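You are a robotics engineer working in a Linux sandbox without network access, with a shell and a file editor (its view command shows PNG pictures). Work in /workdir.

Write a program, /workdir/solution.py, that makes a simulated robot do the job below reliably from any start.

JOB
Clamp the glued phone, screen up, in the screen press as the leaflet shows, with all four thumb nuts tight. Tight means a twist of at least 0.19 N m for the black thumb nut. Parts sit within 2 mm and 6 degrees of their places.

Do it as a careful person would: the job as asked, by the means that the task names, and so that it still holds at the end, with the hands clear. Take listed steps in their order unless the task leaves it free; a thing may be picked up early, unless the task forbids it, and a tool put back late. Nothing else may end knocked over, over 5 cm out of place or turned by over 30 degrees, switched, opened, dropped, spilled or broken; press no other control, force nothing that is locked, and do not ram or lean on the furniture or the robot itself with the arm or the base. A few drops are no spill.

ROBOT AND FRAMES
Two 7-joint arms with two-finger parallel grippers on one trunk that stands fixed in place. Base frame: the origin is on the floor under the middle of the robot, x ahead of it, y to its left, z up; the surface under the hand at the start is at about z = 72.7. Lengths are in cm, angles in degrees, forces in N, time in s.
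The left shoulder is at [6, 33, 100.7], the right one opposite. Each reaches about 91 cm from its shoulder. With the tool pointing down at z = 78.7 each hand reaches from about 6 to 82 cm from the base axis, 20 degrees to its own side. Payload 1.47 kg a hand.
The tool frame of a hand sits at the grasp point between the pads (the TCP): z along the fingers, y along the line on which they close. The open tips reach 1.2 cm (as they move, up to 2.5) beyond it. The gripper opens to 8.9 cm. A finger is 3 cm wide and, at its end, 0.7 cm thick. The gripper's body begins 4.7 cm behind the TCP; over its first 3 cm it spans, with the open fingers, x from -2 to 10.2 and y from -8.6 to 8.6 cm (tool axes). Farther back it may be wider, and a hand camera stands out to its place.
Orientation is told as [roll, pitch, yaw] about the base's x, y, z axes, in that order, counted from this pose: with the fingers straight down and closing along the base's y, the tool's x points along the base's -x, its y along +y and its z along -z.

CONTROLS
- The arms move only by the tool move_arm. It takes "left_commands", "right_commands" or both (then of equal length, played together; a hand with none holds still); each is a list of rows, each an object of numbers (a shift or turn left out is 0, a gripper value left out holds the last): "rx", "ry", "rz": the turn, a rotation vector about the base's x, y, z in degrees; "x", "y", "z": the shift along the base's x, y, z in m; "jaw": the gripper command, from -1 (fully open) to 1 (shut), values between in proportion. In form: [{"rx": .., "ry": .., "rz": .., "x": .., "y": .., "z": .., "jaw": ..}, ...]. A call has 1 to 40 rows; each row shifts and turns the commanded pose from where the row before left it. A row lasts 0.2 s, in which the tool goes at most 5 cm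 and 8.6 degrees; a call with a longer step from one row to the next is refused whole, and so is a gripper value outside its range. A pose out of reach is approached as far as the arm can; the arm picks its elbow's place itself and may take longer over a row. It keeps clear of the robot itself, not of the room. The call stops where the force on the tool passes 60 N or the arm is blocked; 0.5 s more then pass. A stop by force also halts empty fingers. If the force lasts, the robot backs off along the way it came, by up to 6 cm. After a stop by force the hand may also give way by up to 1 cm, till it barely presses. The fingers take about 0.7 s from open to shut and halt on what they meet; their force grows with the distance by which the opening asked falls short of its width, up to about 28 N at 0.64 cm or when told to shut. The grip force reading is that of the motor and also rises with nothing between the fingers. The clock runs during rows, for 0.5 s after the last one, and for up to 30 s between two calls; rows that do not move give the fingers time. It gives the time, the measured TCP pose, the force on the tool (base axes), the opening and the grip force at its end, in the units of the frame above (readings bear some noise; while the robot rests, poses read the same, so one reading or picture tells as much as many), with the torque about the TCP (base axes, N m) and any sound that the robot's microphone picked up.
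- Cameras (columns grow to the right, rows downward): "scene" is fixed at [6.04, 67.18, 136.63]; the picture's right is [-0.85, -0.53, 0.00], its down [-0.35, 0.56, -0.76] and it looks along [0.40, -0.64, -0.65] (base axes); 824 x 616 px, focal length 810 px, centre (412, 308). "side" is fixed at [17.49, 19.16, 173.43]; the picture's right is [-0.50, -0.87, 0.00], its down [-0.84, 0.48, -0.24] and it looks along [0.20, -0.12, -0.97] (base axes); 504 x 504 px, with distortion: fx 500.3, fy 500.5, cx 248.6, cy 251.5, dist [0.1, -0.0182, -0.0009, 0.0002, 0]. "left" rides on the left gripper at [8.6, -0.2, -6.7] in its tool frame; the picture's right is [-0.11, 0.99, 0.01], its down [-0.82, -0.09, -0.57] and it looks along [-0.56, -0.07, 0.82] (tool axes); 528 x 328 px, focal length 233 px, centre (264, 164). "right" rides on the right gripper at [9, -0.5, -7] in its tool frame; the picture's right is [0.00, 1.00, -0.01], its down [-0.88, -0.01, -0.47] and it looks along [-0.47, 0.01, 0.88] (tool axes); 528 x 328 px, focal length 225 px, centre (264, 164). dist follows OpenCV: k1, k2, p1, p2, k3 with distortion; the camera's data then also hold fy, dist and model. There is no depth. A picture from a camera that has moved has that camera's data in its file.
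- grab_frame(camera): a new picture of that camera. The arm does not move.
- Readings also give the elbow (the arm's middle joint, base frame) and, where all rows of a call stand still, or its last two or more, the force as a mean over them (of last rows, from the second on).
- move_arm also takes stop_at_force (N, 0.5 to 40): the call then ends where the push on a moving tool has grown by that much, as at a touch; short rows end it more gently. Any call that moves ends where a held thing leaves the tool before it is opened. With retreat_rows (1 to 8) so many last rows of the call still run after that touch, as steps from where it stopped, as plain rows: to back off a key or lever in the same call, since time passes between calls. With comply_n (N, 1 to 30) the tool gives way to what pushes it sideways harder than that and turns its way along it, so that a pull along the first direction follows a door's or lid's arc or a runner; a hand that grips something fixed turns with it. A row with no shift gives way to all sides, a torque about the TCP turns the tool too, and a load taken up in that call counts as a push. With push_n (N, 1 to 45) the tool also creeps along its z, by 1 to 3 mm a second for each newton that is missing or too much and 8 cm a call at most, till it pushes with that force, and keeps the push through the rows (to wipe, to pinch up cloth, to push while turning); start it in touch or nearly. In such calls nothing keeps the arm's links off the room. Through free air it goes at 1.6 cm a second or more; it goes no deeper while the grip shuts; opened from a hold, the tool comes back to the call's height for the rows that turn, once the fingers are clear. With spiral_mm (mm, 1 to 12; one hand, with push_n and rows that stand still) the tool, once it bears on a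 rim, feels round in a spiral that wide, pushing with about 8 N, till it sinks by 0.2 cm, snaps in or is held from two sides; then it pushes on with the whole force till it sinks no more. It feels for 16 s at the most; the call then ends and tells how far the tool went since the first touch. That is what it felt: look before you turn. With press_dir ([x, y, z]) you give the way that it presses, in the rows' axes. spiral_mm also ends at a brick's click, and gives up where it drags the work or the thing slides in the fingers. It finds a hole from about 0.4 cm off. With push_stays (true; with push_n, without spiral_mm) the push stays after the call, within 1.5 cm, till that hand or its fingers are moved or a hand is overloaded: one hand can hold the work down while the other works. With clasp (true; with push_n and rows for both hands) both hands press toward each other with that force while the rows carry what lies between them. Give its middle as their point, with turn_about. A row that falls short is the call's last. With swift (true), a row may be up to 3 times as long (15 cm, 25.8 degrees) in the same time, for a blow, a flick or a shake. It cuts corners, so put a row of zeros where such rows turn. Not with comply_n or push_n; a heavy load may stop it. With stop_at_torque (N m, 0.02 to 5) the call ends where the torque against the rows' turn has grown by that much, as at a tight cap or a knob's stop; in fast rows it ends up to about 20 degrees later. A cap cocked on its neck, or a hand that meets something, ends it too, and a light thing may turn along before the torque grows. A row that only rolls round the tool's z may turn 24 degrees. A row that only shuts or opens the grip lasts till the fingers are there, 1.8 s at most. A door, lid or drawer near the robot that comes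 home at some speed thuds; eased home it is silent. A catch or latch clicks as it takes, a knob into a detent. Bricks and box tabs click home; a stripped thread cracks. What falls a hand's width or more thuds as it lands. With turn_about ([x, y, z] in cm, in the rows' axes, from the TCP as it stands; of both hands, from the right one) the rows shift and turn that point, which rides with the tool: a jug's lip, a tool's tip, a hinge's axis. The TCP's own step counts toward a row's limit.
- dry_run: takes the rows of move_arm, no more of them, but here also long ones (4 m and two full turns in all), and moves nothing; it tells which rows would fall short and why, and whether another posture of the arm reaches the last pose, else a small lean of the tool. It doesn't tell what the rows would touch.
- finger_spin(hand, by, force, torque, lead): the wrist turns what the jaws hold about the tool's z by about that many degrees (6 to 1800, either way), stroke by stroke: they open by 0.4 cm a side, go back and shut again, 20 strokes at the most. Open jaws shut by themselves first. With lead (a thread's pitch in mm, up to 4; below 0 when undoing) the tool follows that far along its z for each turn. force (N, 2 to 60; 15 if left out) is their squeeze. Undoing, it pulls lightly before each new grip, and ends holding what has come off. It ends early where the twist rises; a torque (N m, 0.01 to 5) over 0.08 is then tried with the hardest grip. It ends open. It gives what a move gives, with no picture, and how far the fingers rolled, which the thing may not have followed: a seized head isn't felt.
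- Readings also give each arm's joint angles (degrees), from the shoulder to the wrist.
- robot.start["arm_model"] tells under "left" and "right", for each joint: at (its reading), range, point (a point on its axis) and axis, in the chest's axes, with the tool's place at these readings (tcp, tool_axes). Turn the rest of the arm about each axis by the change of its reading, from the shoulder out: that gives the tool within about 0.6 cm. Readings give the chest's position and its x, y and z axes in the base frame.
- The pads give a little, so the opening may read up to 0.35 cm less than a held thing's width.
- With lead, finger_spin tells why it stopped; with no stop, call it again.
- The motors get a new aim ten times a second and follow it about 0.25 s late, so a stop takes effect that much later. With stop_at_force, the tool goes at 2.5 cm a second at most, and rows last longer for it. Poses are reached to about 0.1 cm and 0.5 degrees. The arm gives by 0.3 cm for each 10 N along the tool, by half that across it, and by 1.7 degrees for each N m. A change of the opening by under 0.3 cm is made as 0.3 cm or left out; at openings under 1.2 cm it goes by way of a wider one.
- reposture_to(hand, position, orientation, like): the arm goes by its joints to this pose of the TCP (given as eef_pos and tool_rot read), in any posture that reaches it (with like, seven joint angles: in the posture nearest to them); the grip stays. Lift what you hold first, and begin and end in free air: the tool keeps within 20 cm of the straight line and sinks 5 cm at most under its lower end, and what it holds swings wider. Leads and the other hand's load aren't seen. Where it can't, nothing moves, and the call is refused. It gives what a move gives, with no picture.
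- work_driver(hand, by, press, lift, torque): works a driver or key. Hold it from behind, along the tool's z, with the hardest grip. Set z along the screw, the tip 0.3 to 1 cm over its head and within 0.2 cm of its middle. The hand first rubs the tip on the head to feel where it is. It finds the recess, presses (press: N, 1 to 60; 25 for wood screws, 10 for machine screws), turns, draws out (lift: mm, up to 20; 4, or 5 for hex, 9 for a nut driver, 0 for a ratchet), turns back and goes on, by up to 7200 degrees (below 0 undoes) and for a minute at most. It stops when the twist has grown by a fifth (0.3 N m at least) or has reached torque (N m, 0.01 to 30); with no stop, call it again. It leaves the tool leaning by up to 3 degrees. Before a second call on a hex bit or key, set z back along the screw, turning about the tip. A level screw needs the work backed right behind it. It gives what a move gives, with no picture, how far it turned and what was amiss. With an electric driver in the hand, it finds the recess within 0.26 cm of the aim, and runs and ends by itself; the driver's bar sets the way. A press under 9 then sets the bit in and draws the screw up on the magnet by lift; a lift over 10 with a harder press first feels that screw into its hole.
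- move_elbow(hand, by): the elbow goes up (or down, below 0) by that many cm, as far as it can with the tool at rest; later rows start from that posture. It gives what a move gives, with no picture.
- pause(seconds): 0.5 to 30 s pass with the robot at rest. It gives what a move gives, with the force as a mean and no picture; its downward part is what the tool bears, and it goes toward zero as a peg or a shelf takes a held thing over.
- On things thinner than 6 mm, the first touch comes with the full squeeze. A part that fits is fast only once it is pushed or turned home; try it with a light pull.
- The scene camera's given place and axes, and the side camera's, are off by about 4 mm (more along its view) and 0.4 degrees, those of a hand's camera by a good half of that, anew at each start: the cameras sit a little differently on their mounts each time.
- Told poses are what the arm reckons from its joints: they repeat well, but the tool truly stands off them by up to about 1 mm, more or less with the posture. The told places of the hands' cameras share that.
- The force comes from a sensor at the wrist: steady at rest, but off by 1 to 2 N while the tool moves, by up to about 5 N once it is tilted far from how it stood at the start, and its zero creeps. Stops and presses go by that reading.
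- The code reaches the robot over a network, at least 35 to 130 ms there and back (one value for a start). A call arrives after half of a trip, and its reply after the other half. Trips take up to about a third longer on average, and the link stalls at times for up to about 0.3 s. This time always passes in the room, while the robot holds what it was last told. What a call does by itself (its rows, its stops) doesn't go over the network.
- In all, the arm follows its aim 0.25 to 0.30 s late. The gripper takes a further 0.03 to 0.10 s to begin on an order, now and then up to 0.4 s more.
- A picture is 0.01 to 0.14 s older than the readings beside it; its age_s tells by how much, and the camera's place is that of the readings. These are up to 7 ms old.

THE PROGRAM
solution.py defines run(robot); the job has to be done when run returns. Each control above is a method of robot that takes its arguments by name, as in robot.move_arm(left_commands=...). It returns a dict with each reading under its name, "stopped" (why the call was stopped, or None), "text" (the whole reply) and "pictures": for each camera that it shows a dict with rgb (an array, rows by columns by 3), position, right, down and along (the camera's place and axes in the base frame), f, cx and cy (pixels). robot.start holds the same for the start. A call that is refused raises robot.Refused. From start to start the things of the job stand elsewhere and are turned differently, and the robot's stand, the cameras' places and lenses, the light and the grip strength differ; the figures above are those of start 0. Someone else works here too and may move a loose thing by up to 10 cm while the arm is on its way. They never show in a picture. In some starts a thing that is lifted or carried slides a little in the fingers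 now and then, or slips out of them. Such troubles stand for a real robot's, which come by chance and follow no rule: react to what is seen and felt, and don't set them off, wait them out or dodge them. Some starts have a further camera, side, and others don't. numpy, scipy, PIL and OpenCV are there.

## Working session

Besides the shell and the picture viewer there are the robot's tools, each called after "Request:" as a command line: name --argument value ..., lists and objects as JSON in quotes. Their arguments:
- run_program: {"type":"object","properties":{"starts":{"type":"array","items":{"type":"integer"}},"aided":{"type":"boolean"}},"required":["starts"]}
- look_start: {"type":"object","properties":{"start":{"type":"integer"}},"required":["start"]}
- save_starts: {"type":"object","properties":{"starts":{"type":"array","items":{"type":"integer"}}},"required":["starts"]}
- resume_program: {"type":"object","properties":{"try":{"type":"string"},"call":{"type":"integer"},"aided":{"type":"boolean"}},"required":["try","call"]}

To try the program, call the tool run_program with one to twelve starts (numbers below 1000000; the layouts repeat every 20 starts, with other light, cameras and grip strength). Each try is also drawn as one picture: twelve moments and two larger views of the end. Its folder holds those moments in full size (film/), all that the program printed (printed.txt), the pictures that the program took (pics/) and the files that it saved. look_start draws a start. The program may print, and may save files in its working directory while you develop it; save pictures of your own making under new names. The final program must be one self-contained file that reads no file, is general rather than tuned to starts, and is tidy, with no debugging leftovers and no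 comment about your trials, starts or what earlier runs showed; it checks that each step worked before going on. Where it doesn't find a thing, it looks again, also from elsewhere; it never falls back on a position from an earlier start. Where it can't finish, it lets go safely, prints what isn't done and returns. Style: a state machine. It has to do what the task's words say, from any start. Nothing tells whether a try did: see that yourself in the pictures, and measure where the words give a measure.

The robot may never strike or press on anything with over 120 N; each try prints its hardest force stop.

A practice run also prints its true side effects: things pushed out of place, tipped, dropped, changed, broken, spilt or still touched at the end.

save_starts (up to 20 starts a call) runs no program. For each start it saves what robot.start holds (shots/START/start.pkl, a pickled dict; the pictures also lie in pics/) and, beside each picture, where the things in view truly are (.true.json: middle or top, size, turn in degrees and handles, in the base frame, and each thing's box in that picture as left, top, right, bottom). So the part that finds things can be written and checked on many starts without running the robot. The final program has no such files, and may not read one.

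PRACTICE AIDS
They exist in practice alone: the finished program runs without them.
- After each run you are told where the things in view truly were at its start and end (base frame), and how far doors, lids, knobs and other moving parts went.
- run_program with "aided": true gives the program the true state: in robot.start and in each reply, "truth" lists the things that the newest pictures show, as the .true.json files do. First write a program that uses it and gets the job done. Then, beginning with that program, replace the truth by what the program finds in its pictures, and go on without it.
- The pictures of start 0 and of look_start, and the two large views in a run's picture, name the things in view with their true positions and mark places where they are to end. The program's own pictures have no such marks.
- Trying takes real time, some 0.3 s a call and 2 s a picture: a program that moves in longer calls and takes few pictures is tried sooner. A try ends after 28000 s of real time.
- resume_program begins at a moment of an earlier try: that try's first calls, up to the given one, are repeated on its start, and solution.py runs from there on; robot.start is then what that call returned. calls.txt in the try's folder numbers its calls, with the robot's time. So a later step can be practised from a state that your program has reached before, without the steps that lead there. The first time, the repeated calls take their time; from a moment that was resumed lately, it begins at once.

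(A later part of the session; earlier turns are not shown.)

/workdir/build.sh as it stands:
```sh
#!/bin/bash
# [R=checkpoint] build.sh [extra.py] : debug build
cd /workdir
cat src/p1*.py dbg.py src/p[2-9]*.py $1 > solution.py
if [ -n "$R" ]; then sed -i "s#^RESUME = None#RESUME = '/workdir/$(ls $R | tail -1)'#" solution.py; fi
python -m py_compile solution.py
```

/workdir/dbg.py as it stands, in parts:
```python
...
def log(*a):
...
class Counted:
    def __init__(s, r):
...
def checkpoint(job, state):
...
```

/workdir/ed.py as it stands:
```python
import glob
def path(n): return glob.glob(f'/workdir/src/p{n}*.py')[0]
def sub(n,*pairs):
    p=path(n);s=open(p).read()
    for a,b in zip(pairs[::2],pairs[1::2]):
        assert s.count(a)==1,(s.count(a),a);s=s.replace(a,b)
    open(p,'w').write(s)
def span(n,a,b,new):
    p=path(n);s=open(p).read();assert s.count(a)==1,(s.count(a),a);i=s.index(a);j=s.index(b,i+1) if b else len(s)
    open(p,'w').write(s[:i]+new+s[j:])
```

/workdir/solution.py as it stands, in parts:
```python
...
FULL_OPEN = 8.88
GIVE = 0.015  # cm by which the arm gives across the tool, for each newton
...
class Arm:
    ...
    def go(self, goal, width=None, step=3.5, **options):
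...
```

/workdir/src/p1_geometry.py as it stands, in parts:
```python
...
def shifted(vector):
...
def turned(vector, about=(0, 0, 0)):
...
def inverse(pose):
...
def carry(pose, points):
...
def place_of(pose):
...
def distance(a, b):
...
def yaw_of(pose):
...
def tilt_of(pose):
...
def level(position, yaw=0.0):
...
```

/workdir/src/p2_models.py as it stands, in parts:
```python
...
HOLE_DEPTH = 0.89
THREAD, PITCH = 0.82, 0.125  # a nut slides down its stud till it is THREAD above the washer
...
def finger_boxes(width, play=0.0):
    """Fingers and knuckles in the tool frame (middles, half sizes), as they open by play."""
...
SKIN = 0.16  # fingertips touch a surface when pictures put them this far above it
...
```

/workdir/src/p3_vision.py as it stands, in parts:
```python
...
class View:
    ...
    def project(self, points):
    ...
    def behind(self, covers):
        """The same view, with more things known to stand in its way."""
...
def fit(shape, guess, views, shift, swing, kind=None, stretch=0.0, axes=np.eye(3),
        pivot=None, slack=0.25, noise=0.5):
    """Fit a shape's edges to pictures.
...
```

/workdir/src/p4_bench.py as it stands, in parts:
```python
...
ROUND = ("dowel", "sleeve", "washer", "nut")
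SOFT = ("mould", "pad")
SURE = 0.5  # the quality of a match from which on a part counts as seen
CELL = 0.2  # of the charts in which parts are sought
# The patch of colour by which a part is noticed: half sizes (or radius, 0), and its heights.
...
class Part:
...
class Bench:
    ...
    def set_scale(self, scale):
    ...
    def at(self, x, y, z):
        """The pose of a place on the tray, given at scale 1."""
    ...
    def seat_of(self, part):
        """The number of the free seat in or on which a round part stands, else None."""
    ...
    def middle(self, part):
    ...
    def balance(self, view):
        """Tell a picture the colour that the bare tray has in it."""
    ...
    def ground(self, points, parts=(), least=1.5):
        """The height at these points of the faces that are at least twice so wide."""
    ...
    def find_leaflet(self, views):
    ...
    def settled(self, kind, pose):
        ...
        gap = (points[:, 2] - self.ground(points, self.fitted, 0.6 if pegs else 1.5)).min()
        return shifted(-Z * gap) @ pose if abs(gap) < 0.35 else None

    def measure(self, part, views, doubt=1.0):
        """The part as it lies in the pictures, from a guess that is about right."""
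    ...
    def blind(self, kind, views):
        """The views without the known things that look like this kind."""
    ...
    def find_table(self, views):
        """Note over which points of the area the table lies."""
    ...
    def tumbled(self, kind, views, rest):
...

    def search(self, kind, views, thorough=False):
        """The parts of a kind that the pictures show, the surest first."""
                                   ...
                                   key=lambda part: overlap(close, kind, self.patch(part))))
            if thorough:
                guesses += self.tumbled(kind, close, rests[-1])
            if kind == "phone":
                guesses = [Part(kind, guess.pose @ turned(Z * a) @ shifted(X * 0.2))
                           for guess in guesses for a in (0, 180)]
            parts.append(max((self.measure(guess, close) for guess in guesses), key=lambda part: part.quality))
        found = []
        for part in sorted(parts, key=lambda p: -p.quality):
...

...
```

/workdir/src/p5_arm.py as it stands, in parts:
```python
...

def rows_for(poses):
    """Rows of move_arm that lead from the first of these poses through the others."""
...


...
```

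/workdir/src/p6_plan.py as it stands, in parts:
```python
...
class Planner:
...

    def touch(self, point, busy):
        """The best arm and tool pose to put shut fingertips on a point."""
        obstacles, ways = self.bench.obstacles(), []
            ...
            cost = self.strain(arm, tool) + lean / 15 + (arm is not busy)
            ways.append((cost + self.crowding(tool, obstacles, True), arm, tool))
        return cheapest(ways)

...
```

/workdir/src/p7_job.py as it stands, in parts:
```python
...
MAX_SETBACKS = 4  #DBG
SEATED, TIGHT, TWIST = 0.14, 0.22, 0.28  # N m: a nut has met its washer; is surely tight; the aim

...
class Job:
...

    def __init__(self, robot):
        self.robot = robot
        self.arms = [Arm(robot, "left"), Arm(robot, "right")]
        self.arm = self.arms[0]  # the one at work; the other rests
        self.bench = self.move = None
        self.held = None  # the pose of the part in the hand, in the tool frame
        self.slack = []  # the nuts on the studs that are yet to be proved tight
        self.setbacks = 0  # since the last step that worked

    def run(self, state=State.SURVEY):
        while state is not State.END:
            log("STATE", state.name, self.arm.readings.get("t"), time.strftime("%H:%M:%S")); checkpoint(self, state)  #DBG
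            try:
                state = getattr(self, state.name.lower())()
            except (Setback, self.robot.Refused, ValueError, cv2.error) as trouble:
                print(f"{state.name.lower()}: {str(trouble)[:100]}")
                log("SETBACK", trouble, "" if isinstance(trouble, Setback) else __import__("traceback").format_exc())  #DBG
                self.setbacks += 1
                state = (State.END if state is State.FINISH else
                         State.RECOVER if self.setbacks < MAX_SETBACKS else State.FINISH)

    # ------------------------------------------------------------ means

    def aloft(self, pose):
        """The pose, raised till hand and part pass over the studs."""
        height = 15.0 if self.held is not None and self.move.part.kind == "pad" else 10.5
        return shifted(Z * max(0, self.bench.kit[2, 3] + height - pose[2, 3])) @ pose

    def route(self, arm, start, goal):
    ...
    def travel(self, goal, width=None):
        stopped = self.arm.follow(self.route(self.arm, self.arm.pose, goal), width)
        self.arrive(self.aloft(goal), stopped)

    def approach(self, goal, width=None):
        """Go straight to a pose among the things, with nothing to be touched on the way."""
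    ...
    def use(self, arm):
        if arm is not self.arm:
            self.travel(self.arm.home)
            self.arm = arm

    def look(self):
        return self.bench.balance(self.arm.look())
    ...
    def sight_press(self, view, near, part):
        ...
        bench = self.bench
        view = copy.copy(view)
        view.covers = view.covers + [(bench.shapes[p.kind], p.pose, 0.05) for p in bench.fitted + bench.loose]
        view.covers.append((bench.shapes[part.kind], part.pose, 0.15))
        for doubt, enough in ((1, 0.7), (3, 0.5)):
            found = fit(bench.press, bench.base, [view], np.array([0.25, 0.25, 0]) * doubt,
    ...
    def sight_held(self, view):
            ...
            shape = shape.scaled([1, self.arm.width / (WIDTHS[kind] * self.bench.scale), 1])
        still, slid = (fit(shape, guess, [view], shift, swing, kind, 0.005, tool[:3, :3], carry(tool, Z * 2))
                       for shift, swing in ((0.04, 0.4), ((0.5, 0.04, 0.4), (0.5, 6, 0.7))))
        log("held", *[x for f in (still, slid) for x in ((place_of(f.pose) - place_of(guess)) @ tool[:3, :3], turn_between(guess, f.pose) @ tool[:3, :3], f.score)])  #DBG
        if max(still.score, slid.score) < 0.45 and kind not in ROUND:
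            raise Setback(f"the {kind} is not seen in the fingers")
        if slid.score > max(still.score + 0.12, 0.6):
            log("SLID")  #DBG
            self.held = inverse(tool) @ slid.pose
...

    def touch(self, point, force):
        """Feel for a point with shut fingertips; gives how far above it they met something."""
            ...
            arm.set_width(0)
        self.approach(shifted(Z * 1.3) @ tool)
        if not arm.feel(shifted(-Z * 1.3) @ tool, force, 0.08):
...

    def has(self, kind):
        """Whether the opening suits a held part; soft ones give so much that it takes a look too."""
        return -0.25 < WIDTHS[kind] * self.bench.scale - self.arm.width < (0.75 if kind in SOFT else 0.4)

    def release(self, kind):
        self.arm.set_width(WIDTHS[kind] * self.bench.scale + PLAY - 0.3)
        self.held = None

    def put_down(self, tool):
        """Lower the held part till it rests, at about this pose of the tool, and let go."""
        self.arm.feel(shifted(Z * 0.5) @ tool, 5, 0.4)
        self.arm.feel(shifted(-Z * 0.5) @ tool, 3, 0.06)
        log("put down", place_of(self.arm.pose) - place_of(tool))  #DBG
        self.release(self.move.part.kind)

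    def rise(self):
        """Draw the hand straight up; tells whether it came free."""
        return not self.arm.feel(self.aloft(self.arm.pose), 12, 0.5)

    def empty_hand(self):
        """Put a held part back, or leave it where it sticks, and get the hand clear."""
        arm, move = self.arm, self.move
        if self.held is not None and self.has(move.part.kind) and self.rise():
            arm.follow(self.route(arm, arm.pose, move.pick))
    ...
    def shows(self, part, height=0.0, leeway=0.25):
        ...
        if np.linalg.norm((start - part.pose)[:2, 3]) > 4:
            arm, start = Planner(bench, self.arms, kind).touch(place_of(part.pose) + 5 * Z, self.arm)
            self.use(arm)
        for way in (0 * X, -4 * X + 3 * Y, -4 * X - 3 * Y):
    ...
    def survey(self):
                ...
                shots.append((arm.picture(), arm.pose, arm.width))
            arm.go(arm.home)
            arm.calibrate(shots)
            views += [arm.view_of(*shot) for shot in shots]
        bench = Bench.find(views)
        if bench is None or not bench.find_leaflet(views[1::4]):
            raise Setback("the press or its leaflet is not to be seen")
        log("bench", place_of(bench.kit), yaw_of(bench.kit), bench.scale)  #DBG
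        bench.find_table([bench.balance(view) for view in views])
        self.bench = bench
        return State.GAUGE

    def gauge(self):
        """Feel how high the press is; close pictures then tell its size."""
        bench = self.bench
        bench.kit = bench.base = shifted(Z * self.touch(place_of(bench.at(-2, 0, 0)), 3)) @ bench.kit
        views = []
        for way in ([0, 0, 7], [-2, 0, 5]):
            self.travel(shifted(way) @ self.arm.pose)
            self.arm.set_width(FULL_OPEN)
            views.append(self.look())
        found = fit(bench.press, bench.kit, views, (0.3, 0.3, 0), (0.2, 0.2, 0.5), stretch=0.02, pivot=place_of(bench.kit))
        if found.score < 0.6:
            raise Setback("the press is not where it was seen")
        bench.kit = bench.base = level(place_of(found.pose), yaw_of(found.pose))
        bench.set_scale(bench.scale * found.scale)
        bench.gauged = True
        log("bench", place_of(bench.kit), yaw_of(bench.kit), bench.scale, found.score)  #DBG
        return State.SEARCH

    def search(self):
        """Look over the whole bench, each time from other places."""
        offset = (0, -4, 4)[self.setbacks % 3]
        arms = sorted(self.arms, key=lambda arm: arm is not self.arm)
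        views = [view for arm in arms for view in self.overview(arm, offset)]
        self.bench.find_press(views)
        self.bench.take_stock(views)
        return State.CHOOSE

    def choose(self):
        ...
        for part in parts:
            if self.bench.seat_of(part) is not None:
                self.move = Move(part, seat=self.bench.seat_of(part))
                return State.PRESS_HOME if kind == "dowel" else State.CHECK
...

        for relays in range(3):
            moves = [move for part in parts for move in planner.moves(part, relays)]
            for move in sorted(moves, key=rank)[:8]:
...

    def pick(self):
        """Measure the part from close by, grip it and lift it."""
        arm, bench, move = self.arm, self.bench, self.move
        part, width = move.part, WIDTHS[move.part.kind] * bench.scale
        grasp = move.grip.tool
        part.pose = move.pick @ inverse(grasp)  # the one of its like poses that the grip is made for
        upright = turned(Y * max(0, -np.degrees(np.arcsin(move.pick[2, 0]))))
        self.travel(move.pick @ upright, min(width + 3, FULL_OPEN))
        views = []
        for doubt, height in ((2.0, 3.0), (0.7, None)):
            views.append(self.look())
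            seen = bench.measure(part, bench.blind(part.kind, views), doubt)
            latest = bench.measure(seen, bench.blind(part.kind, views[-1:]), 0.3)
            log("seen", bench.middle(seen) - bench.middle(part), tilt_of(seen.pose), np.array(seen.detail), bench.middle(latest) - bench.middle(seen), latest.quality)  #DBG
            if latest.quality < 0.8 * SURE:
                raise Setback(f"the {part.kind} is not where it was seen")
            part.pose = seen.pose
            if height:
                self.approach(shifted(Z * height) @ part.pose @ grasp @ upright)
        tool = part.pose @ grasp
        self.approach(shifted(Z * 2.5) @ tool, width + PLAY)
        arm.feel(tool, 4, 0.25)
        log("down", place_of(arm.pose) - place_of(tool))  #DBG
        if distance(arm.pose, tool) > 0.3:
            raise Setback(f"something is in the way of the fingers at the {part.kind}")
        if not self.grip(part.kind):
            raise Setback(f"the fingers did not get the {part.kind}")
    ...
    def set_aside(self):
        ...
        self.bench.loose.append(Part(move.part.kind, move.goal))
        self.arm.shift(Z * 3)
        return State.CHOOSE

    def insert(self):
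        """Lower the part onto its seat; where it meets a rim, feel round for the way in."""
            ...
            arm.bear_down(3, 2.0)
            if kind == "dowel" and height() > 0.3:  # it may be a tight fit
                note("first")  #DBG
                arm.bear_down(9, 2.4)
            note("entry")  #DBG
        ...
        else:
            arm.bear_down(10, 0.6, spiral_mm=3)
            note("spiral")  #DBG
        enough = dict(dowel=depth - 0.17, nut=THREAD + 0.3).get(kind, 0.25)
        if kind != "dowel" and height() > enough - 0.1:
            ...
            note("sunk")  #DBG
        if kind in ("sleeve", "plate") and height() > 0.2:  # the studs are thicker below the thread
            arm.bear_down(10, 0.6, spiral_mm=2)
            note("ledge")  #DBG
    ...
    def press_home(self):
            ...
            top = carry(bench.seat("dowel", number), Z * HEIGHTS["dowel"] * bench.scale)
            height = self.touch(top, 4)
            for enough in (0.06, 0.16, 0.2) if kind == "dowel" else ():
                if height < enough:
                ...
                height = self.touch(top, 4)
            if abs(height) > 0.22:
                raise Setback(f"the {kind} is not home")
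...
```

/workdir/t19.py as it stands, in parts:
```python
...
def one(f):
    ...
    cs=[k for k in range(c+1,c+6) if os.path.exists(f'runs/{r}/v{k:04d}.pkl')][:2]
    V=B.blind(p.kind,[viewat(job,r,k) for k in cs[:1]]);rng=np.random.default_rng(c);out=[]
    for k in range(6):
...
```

```bash
cd /workdir && cat > e40.py <<'E'
from ed import *
sub(4,'''            if thorough:
                guesses += self.tumbled(kind, close, rests[-1])
            if kind == "phone":
                guesses = [Part(kind, guess.pose @ turned(Z * a) @ shifted(X * 0.2))
                           for guess in guesses for a in (0, 180)]
            parts.append(max((self.measure(guess, close) for guess in guesses), key=lambda part: part.quality))
''','''            parts.append(self.best_of(guesses, close))
            if thorough and parts[-1].quality < CERTAIN:
                askew = self.best_of(self.tumbled(kind, close, rests[-1]), close)
                parts += [askew] * bool(askew.quality > CERTAIN)
''',
'''    def search(self, kind, views, thorough=False):''','''    def best_of(self, guesses, views):
        if guesses[0].kind == "phone":  # its patch of colour doesn't tell which way round it lies
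            guesses = [replace(guess, pose=guess.pose @ turned(Z * a) @ shifted(X * 0.2))
                       for guess in guesses for a in (0, 180)]
        return max((self.measure(guess, views) for guess in guesses), key=lambda part: part.quality)

    def search(self, kind, views, thorough=False):''',
'''SURE = 0.5  # the quality of a match from which on a part counts as seen
''','''SURE, CERTAIN = 0.5, 0.7  # qualities of a match from which on a part, or one askew, counts as seen
''')
sub(5,'''def rows_for(poses):''','''def tool_lean(pose):
    return np.degrees(np.arcsin(pose[2, 0]))


def rows_for(poses):''')
sub(6,'''    def touch(self, point, busy):
        """The best arm and tool pose to put shut fingertips on a point."""''','''    def touches(self, point, busy):
        """Ways to put shut fingertips on a point: (cost, arm, the tool's pose)."""''',
'''            ways.append((cost + self.crowding(tool, obstacles, True), arm, tool))
        return cheapest(ways)''','''            ways.append((cost + self.crowding(tool, obstacles, True), arm, tool))
        return [way for way in ways if way[0] < np.inf]''')
span(7,'''    def __init__(self, robot):''','''    # ------------------------------------------------------------ means''','''    def __init__(self, robot):
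        self.robot = robot
        self.state = State.SURVEY
        self.arms = [Arm(robot, "left"), Arm(robot, "right")]
        self.arm = self.arms[0]  # the one at work; the other rests
        self.bench = self.move = None
        self.held = None  # the pose of the part in the hand, in the tool frame
        self.perched = False  # whether a dowel was felt to stand on its hole's rim
        self.slack = []  # the nuts on the studs that are yet to be proved tight
        self.setbacks = 0  # since the last step that worked
        self.misses = 0  # grips tried since a part last got anywhere

    def run(self):
        while self.state is not State.END:
            name = self.state.name.lower()
            log("STATE", self.state.name, self.arm.readings.get("t"), time.strftime("%H:%M:%S")); checkpoint(self, self.state)  #DBG
            try:
                self.state = getattr(self, name)()
            except (Setback, self.robot.Refused, ValueError, cv2.error) as trouble:
                print(f"{name}: {str(trouble)[:100]}")
                log("SETBACK", trouble, "" if isinstance(trouble, Setback) else __import__("traceback").format_exc())  #DBG
                self.setbacks += 1
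                if self.state is State.FINISH:
                    self.state = State.END
                else:
                    self.state = State.RECOVER if self.setbacks < MAX_SETBACKS else State.FINISH

''')
sub(7,'''        stopped = self.arm.follow(self.route(self.arm, self.arm.pose, goal), width)
        self.arrive(self.aloft(goal), stopped)
''','''        stopped = self.arm.follow(self.route(self.arm, self.arm.pose, goal), width)
        self.arrive(self.aloft(goal), stopped)
        self.arm.tuck_elbow()
''',
'''            self.travel(self.arm.home)
            self.arm = arm
''','''            self.travel(self.arm.home)
            self.arm.unwind()
            self.arm = arm
''',
'''        view = copy.copy(view)
        view.covers = view.covers + [(bench.shapes[p.kind], p.pose, 0.05) for p in bench.fitted + bench.loose]
        view.covers.append((bench.shapes[part.kind], part.pose, 0.15))
''','''        view = view.behind([(bench.shapes[other.kind], other.pose, 0.15 if other is part else 0.05)
                            for other in bench.fitted + bench.loose + [part]])
''',
'''        still, slid = (fit(shape, guess, [view], shift, swing, kind, 0.005, tool[:3, :3], carry(tool, Z * 2))
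                       for shift, swing in ((0.04, 0.4), ((0.5, 0.04, 0.4), (0.5, 6, 0.7))))
''','''        slide = (0.5, 0.04, 0.3), (0.5, 3 if kind in ROUND else 6, 0.7)
        still, slid = (fit(shape, guess, [view], *doubts, kind, 0.005, tool[:3, :3], carry(tool, Z * 2))
                       for doubts in ((0.04, 0.4), slide))
        before, after = (view.project(carry(pose, shape.cloud)) for pose in (guess, slid.pose))
''',
'''        if slid.score > max(still.score + 0.12, 0.6):
            log("SLID")  #DBG''','''        if slid.score > max(still.score + 0.12, 0.6) and np.linalg.norm(after - before, axis=1).mean() > 2:
            log("SLID", np.linalg.norm(after - before, axis=1).mean())  #DBG''')
span(7,'''    def touch(self, point, force):''','''        self.approach(shifted(Z * 1.3) @ tool)''','''    def touches(self, point, arms=None):
        return Planner(self.bench, arms or self.arms, "dowel").touches(point, self.arm)

    def touch(self, ways, force):
        """Feel for a point with shut fingertips; gives how far above it they met something."""
        arm, tool = cheapest(ways)
        self.use(arm)
        if distance(arm.pose, tool) > 4 or arm.width > 0.2:
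            self.travel(tool)
            arm.set_width(0)
''')
span(7,'''    def has(self, kind):''','''    def release(self, kind):''','''    def has(self, kind):
        """Whether the opening suits a held part; soft ones give so much that it takes a look too."""
        squeeze = WIDTHS[kind] * self.bench.scale - self.arm.width
        return not self.arm.lost and -0.25 < squeeze < (1.0 if kind in SOFT else 0.4)

    def reach_down(self, tool, kind):
        """Lower the open fingers round a part; gives the pose that suits it, by feel if it lies flat."""
        arm, width = self.arm, WIDTHS[kind] * self.bench.scale
        tips = carry(tool, corners_of(finger_boxes(width)))
        flat = kind in ROUND and (tips[:, 2] - self.bench.ground(tips)).min() < SKIN + 0.15
        self.approach(shifted(Z * 2.5) @ tool, width + PLAY)
        met = arm.feel(shifted(Z * 0.3 * flat) @ tool, 4, 0.25)
        if flat and not met:
            arm.feel(shifted(-Z * 0.25) @ tool, 3, 0.06)
        log("down", place_of(arm.pose) - place_of(tool), flat)  #DBG
        if distance(arm.pose, tool) > 0.35:
            raise Setback(f"something is in the way of the fingers at the {kind}")
        if flat:
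            tool = shifted(Z * (arm.pose[2, 3] - tool[2, 3])) @ tool
            arm.shift(Z * 0.1)
        return tool

''')
sub(7,'''            arm, start = Planner(bench, self.arms, kind).touch(place_of(part.pose) + 5 * Z, self.arm)
''','''            arm, start = cheapest(self.touches(place_of(part.pose) + 5 * Z))
''',
'''        if bench is None or not bench.find_leaflet(views[1::4]):
''','''        if bench is None or not bench.find_leaflet([bench.balance(view) for view in views][1::4]):
''',
'''        bench.find_table([bench.balance(view) for view in views])
''','''        bench.find_table(views)
''',
'''            arm.go(arm.home)
            arm.calibrate(shots)''','''            arm.go(arm.home)
            arm.unwind()
            arm.calibrate(shots)''')
span(7,'''    def gauge(self):''','''    def search(self):''','''    def gauge(self):
        """Each hand feels how high the press is and sees it from close by; then they agree."""
        bench, fits = self.bench, {}
        for arm in self.arms:
            ways = [way for way in self.touches(place_of(bench.at(-2, 3.5 * arm.side, 0)), [arm]) if way[0] < 6]
            if not ways:
                continue
            kit, views = shifted(Z * self.touch(ways, 3)) @ bench.kit, []
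            for way in ([0, 0, 7], [-2, 0, 5]):
                self.travel(shifted(way) @ arm.pose)
                arm.set_width(FULL_OPEN)
                views.append(self.look())
            fits[arm] = fit(bench.press, kit, views, (0.3, 0.3, 0), (0.2, 0.2, 0.5), stretch=0.02, pivot=place_of(kit))
            log("gauge", arm.name, place_of(fits[arm].pose), yaw_of(fits[arm].pose), fits[arm].scale, fits[arm].score)  #DBG
        if min((found.score for found in fits.values()), default=0) < 0.6:
            raise Setback("the press is not where it was seen")
        *place, yaw, scale = np.mean([[*place_of(found.pose), yaw_of(found.pose), found.scale]
                                      for found in fits.values()], axis=0)
        for arm, found in fits.items():
            arm.offset = arm.offset + place - place_of(found.pose)
        bench.kit = bench.base = level(place, yaw)
        bench.set_scale(bench.scale * scale)
        bench.gauged = True
        return State.SEARCH

''')
sub(7,'''            if self.bench.seat_of(part) is not None:
''','''            if self.bench.seat_of(part) is not None and not self.perched:
''',
'''        for relays in range(3):
''','''        for relays in np.roll(range(3), -(self.misses // 3)):  # a grip that keeps failing is left
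''')
span(7,'''    def pick(self):''','''        if not self.grip(part.kind):''','''    def pick(self):
        """Measure the part from close by, grip it and lift it."""
        arm, bench, move = self.arm, self.bench, self.move
        part, width = move.part, WIDTHS[move.part.kind] * bench.scale
        grasp = move.grip.tool
        part.pose = move.pick @ inverse(grasp)  # the one of its like poses that the grip is made for
        self.perched, self.misses = False, self.misses + 1
        for share in (1, 0.5, 0):  # a hand that is to lean back looks from as upright as it can
            upright = turned(Y * share * max(0, -tool_lean(move.pick)))
            lookout = shifted(Z * 3) @ move.pick @ upright
            if tool_lean(move.pick) > -3 or arm.can_follow(self.route(arm, arm.pose, lookout) + [lookout]):
                break
        self.travel(lookout, min(width + 3, FULL_OPEN))
        views = []
        for doubt, height in ((2.0, 3.0), (0.7, None)):
            views.append(self.look())
            seen = bench.measure(part, bench.blind(part.kind, views), doubt)
            latest = bench.measure(seen, bench.blind(part.kind, views[-1:]), 0.3)
            log("seen", bench.middle(seen) - bench.middle(part), tilt_of(seen.pose), np.array(seen.detail), bench.middle(latest) - bench.middle(seen), latest.quality)  #DBG
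            if latest.quality < dict(phone=0.65, pad=0.72, washer=0.3).get(part.kind, 0.4):
                raise Setback(f"the {part.kind} is not where it was seen")
            part.pose = seen.pose
            if height:
                self.approach(shifted(Z * height) @ part.pose @ grasp @ upright)
        tool = self.reach_down(part.pose @ grasp, part.kind)
''')
sub(7,'''        self.arm.shift(Z * 3)
        return State.CHOOSE
''','''        self.arm.shift(Z * 3)
        self.misses = 0
        return State.CHOOSE
''',
'''            if kind == "dowel" and height() > 0.3:  # it may be a tight fit
                note("first")  #DBG
''','''            if kind == "dowel" and height() > 0.2:  # a tight one goes on under a firmer push
                note("first")  #DBG
                depth = min(depth, height() + 0.08)
''',
'''            arm.bear_down(10, 0.6, spiral_mm=3)
''','''            arm.bear_down(10, 0.6, spiral_mm=6 if self.setbacks and kind == "dowel" else 3)
''',
'''        if kind in ("sleeve", "plate") and height() > 0.2:  # the studs are thicker below the thread
''','''        if kind in ("sleeve", "plate", "washer", "nut") and height() > enough - 0.05:  # it has caught on its stud
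''',
'''        self.setbacks = 0
        return State.CHOOSE

    def tighten''','''        self.setbacks = self.misses = 0
        return State.CHOOSE

    def tighten''')
span(7,'''            height = self.touch(top, 4)
            for enough''','''            if abs(height) > 0.22:''','''            ways = self.touches(top)
            height = self.touch(ways, 4)
            self.perched = kind == "dowel" and height > HOLE_DEPTH - 0.2
            for enough in (0.06, 0.16, 0.2) if kind == "dowel" else ():
                if height < enough or self.perched:
                    break
                axis = self.arm.pose[:3, 2]  # along it the arm gives twice as much as across
                aim = -Z * height - PUSH * GIVE * (Z + axis * axis[2])
                self.arm.feel(shifted(aim) @ self.arm.pose, 40, 0.06)
                log("pushed", self.arm.read("force"))  #DBG
                self.arm.shift(Z * 2.8)
                height = self.touch(ways, 4)
''')
sub(7,'''SEATED, TIGHT, TWIST =''','''PUSH = 48  # N, to bring the tightest dowel home
SEATED, TIGHT, TWIST =''')
E
python e40.py && ./build.sh && python - <<'E'
import re,glob,collections,numpy as np
Q=collections.defaultdict(list)
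for f in glob.glob('/workdir/runs/03[1-4]_*/log.txt'):
    k=None
    for l in open(f):
        w=l.split()
        if len(w)>2 and w[1]=='MOVE':k=w[2]
        if len(w)>2 and w[1]=='seen':Q[k].append(float(w[-1]))
for k,v in Q.items(): print(k,len(v),sorted(v)[:12])
E
```

```text
dowel 121 [0.0, 0.257, 0.268, 0.41, 0.561, 0.564, 0.584, 0.602, 0.605, 0.608, 0.647, 0.67]
mould 40 [0.71, 0.717, 0.732, 0.746, 0.753, 0.761, 0.765, 0.765, 0.774, 0.785, 0.799, 0.804]
phone 48 [0.807, 0.864, 0.868, 0.87, 0.872, 0.872, 0.88, 0.88, 0.881, 0.887, 0.903, 0.903]
pad 46 [0.882, 0.884, 0.898, 0.903, 0.912, 0.912, 0.913, 0.925, 0.93, 0.93, 0.935, 0.935]
sleeve 135 [0.0, 0.0, 0.0, 0.206, 0.213, 0.215, 0.24, 0.252, 0.293, 0.294, 0.295, 0.306]
plate 26 [0.566, 0.616, 0.74, 0.786, 0.825, 0.832, 0.837, 0.844, 0.857, 0.863, 0.87, 0.873]
washer 106 [0.395, 0.468, 0.479, 0.545, 0.554, 0.554, 0.554, 0.562, 0.579, 0.584, 0.588, 0.592]
nut 90 [0.014, 0.654, 0.726, 0.75, 0.756, 0.765, 0.767, 0.777, 0.783, 0.798, 0.823, 0.858]
```

```bash
cd /workdir && python - <<'E'
from ed import *
sub(7,"enough = dict(dowel=depth - 0.17, nut=THREAD + 0.3).get(kind, 0.25)","enough = dict(dowel=depth - 0.17, pad=0.3, nut=THREAD + 0.3).get(kind, 0.25)")
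E
./build.sh; time python t19.py 034 | cut -c1-170; cat t27.py
```

```text
# search regression: lowest wanted quality and best surplus quality by kind
from t22 import *
import dev,multiprocessing as mp
def one(a):
    r,b=a;job,V=views(r,b);B=job.bench;B.set_scale(B.scale);out={}
    dev.SURE=0.1
    def lg(n,kind=None,*items):
        if n=='stock':
            w=len(B.free_seats(kind));q=[float(i.split('q')[-1]) for i in items]+[0]*9;it=list(items)+['']*9
            out[kind]=(q[w-1],q[w],it[w-1],it[w]);B.loose=[p for p in B.loose if p.quality>.45]
    dev.log=lg;t=time.time();B.take_stock(V)
    return r,b,out,time.time()-t
if __name__=='__main__':
    J=[]
    for d in sorted(sum((glob.glob(f'runs/{n}_*') for n in sys.argv[1:]),[])):
        C=[int(l[1:].split(']')[0]) for l in open(d+'/log.txt') if '] again' in l];J+=[(d[5:],c) for c in sorted(set(C))[:4]]
    cv2.setNumThreads(1)
    R=mp.Pool(2).map(one,J,1)
    for k in PATCHES:
        q=np.array([o[k][:2] for _,_,o,_ in R if k in o]);print(k,len(q),'true',np.sort(q[:,0])[:6],np.median(q[:,0]),'false',np.sort(q[:,1])[-5:])
    for r,b,o,t in R:
        for k,(a,s,i,j) in o.items():
            if a<.55 or s>.5: print(r,b,k,i,'|',j)
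    print(len(R),np.mean([x[3] for x in R]))multiprocessing.pool.RemoteTraceback: 
"""
Traceback (most recent call last):
  File "/workdir/t19.py", line 11, in one
    s=B.measure(g,V,2.0);out.append([*(B.middle(s)-B.middle(p)),s.quality,*s.detail])
  File "<string>", line 831, in measure
  File "<string>", line 534, in fit
IndexError: list index out of range
"""

The above exception was the direct cause of the following exception:

Traceback (most recent call last):
  File "/workdir/t19.py", line 13, in <module>
    R=Pool(8).map(one,sorted(glob.glob(f'runs/{sys.argv[1]}*/c*PICK.pkl')))
IndexError: list index out of range

real	0m36.695s
user	1m10.900s
sys	0m0.783s
```

```bash
cd /workdir && python - <<'E'
from ed import *
sub(7,"ValueError, cv2.error)","ValueError, LookupError, cv2.error)")
s=open('t19.py').read()
s=s.replace("    V=B.blind","    if not cs: return (None,)\n    V=B.blind").replace("Pool(8)","Pool(2)")
open('t19.py','w').write(s)
E
./build.sh; time python t19.py 034 | cut -c1-170; timeout 400 python t27.py 034 | cut -c1-170
```

```text
dowel 32 quality pct [0.23 0.67 0.82 0.91] edge [0.57 0.82 0.95] colour [0.48 0.7  0.77]
    034_start12 113 [0.74 0.23 0.74 0.73 0.74 0.73] [0.41 0.49 0.  ]
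mould 11 quality pct [0.76 0.76 0.82 0.9 ] edge [0.87 0.87 0.95] colour [0.86 0.86 0.88]
phone 14 quality pct [0.81 0.81 0.88 0.92] edge [0.93 0.93 0.96] colour [0.58 0.58 0.78]
pad 17 quality pct [0.93 0.93 0.94 0.98] edge [0.96 0.97 0.99] colour [0.92 0.92 0.95]
sleeve 51 quality pct [0.   0.   0.85 0.92] edge [0.   0.   0.98] colour [0.   0.   0.72]
    034_start12 348 [0.92 0.92 0.92 0.37 0.92 0.92] [0.6  0.33 0.  ]
    034_start9 412 [0. 0. 0. 0. 0. 0.] [0.7  0.41 0.  ]
    034_start9 434 [0. 0. 0. 0. 0. 0.] [0.85 0.58 0.  ]
    034_start9 456 [0. 0. 0. 0. 0. 0.] [0.85 0.81 0.  ]
plate 10 quality pct [0.83 0.83 0.87 0.91] edge [0.91 0.91 0.95] colour [0.91 0.91 0.94]
washer 45 quality pct [0.64 0.66 0.77 0.84] edge [0.84 0.85 0.93] colour [0.58 0.59 0.72]
    034_start12 551 [0.85 0.86 0.88 0.86 0.84 0.86] [0.19 0.02 0.36]
    034_start12 600 [0.85 0.89 0.9  0.84 0.84 0.84] [0.19 0.09 0.39]
    034_start13 473 [0.96 0.87 0.95 0.94 0.94 0.96] [0.17 0.13 0.43]
    034_start16 530 [0.79 0.83 0.86 0.86 0.78 0.86] [0.2  0.   0.38]
    034_start5 524 [0.85 0.77 0.85 0.77 0.86 0.85] [0.16 0.14 0.39]
    034_start5 554 [0.84 0.77 0.79 0.84 0.85 0.78] [0.06 0.21 0.38]
nut 38 quality pct [0.76 0.77 0.87 0.95] edge [0.93 0.93 0.99] colour [0.6  0.61 0.69]
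real	0m30.343s
user	0m57.893s
sys	0m0.675s
```

```bash
cd /workdir && python - <<'E'
from ed import *
sub(4,"if abs(gap) < 0.35 else None","if abs(gap) < (0.55 if pegs else 0.35) else None")
E
./build.sh; python t19.py 034 | cut -c1-170 | grep -A6 ^washer; time timeout 530 python t27.py 034 | cut -c1-170
```

```text
washer 45 quality pct [0.64 0.66 0.77 0.83] edge [0.84 0.85 0.92] colour [0.57 0.59 0.72]
nut 38 quality pct [0.76 0.77 0.87 0.95] edge [0.93 0.93 0.99] colour [0.6  0.61 0.69]
mould 20 true [0.64 0.66 0.66 0.67 0.68 0.74] 0.775 false [0. 0. 0. 0. 0.]
phone 21 true [0.66 0.71 0.75 0.84 0.84 0.85] 0.9 false [0.43 0.45 0.45 0.51 0.53]
pad 26 true [0.53 0.75 0.77 0.81 0.83 0.84] 0.935 false [0.56 0.61 0.66 0.67 0.68]
nut 41 true [0.2  0.71 0.76 0.76 0.76 0.77] 0.92 false [0.19 0.21 0.23 0.24 0.25]
plate 32 true [0.77 0.78 0.79 0.8  0.8  0.82] 0.925 false [0.23 0.24 0.26 0.27 0.27]
sleeve 32 true [0.6  0.61 0.61 0.62 0.63 0.67] 0.815 false [0. 0. 0. 0. 0.]
washer 39 true [0.38 0.39 0.69 0.7  0.7  0.72] 0.79 false [0.25 0.27 0.29 0.31 0.32]
dowel 20 true [0.62 0.66 0.69 0.72 0.73 0.76] 0.84 false [0.39 0.39 0.45 0.47 0.53]
034_start10 50 pad [61.92 20.09 74.14] t0 q0.98 | [ 44.27 -28.38  72.52] t6 q0.68
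034_start12 71 phone [56.46 14.8  74.55] t0 q0.84 | [52.65 22.06 74.21] t4 q0.51
034_start14 246 pad [72.11 28.53 75.24] t0 q0.77 | [64.14  0.45 76.51] t3 q0.61
034_start19 50 pad [65.85 18.63 73.74] t0 q0.87 | [69.36 19.16 73.74] t0 q0.51
034_start19 236 pad [65.87 18.55 73.85] t2 q0.75 | [ 69.05 -10.75  74.45] t1 q0.67
034_start19 255 pad [65.9  18.64 73.74] t0 q0.88 | [ 69.08 -10.91  74.55] t5 q0.56
034_start19 255 nut [48.73  8.47 73.41] t0 q0.20 | [41.36 17.37 72.67] t0 q0.12
034_start4 463 washer [ 62.33 -23.46  74.03] t0 q0.38 | [61.42 -5.01 77.28] t0 q0.29
034_start4 540 washer [ 62.26 -23.52  73.47] t0 q0.39 | [71.75  6.16 77.28] t0 q0.25
034_start5 282 pad [68.23 12.12 73.86] t0 q0.97 | [71.62 11.43 73.86] t0 q0.54
034_start7 131 pad [42.74 33.68 75.69] t7 q0.53 | [43.12 -5.85 76.05] t5 q0.31
034_start7 131 dowel [49.47  5.04 77.06] t0 q0.73 | [52.44 36.41 74.  ] t90 q0.53
034_start8 243 pad [53.99 10.79 75.37] t0 q0.96 | [ 50.49 -18.18  76.22] t3 q0.66
034_start9 49 phone [51.59 18.63 73.95] t0 q0.99 | [53.71 19.15 73.95] t0 q0.53
41 22.41731978625786
real	7m43.964s
user	15m11.562s
sys	0m3.469s
```

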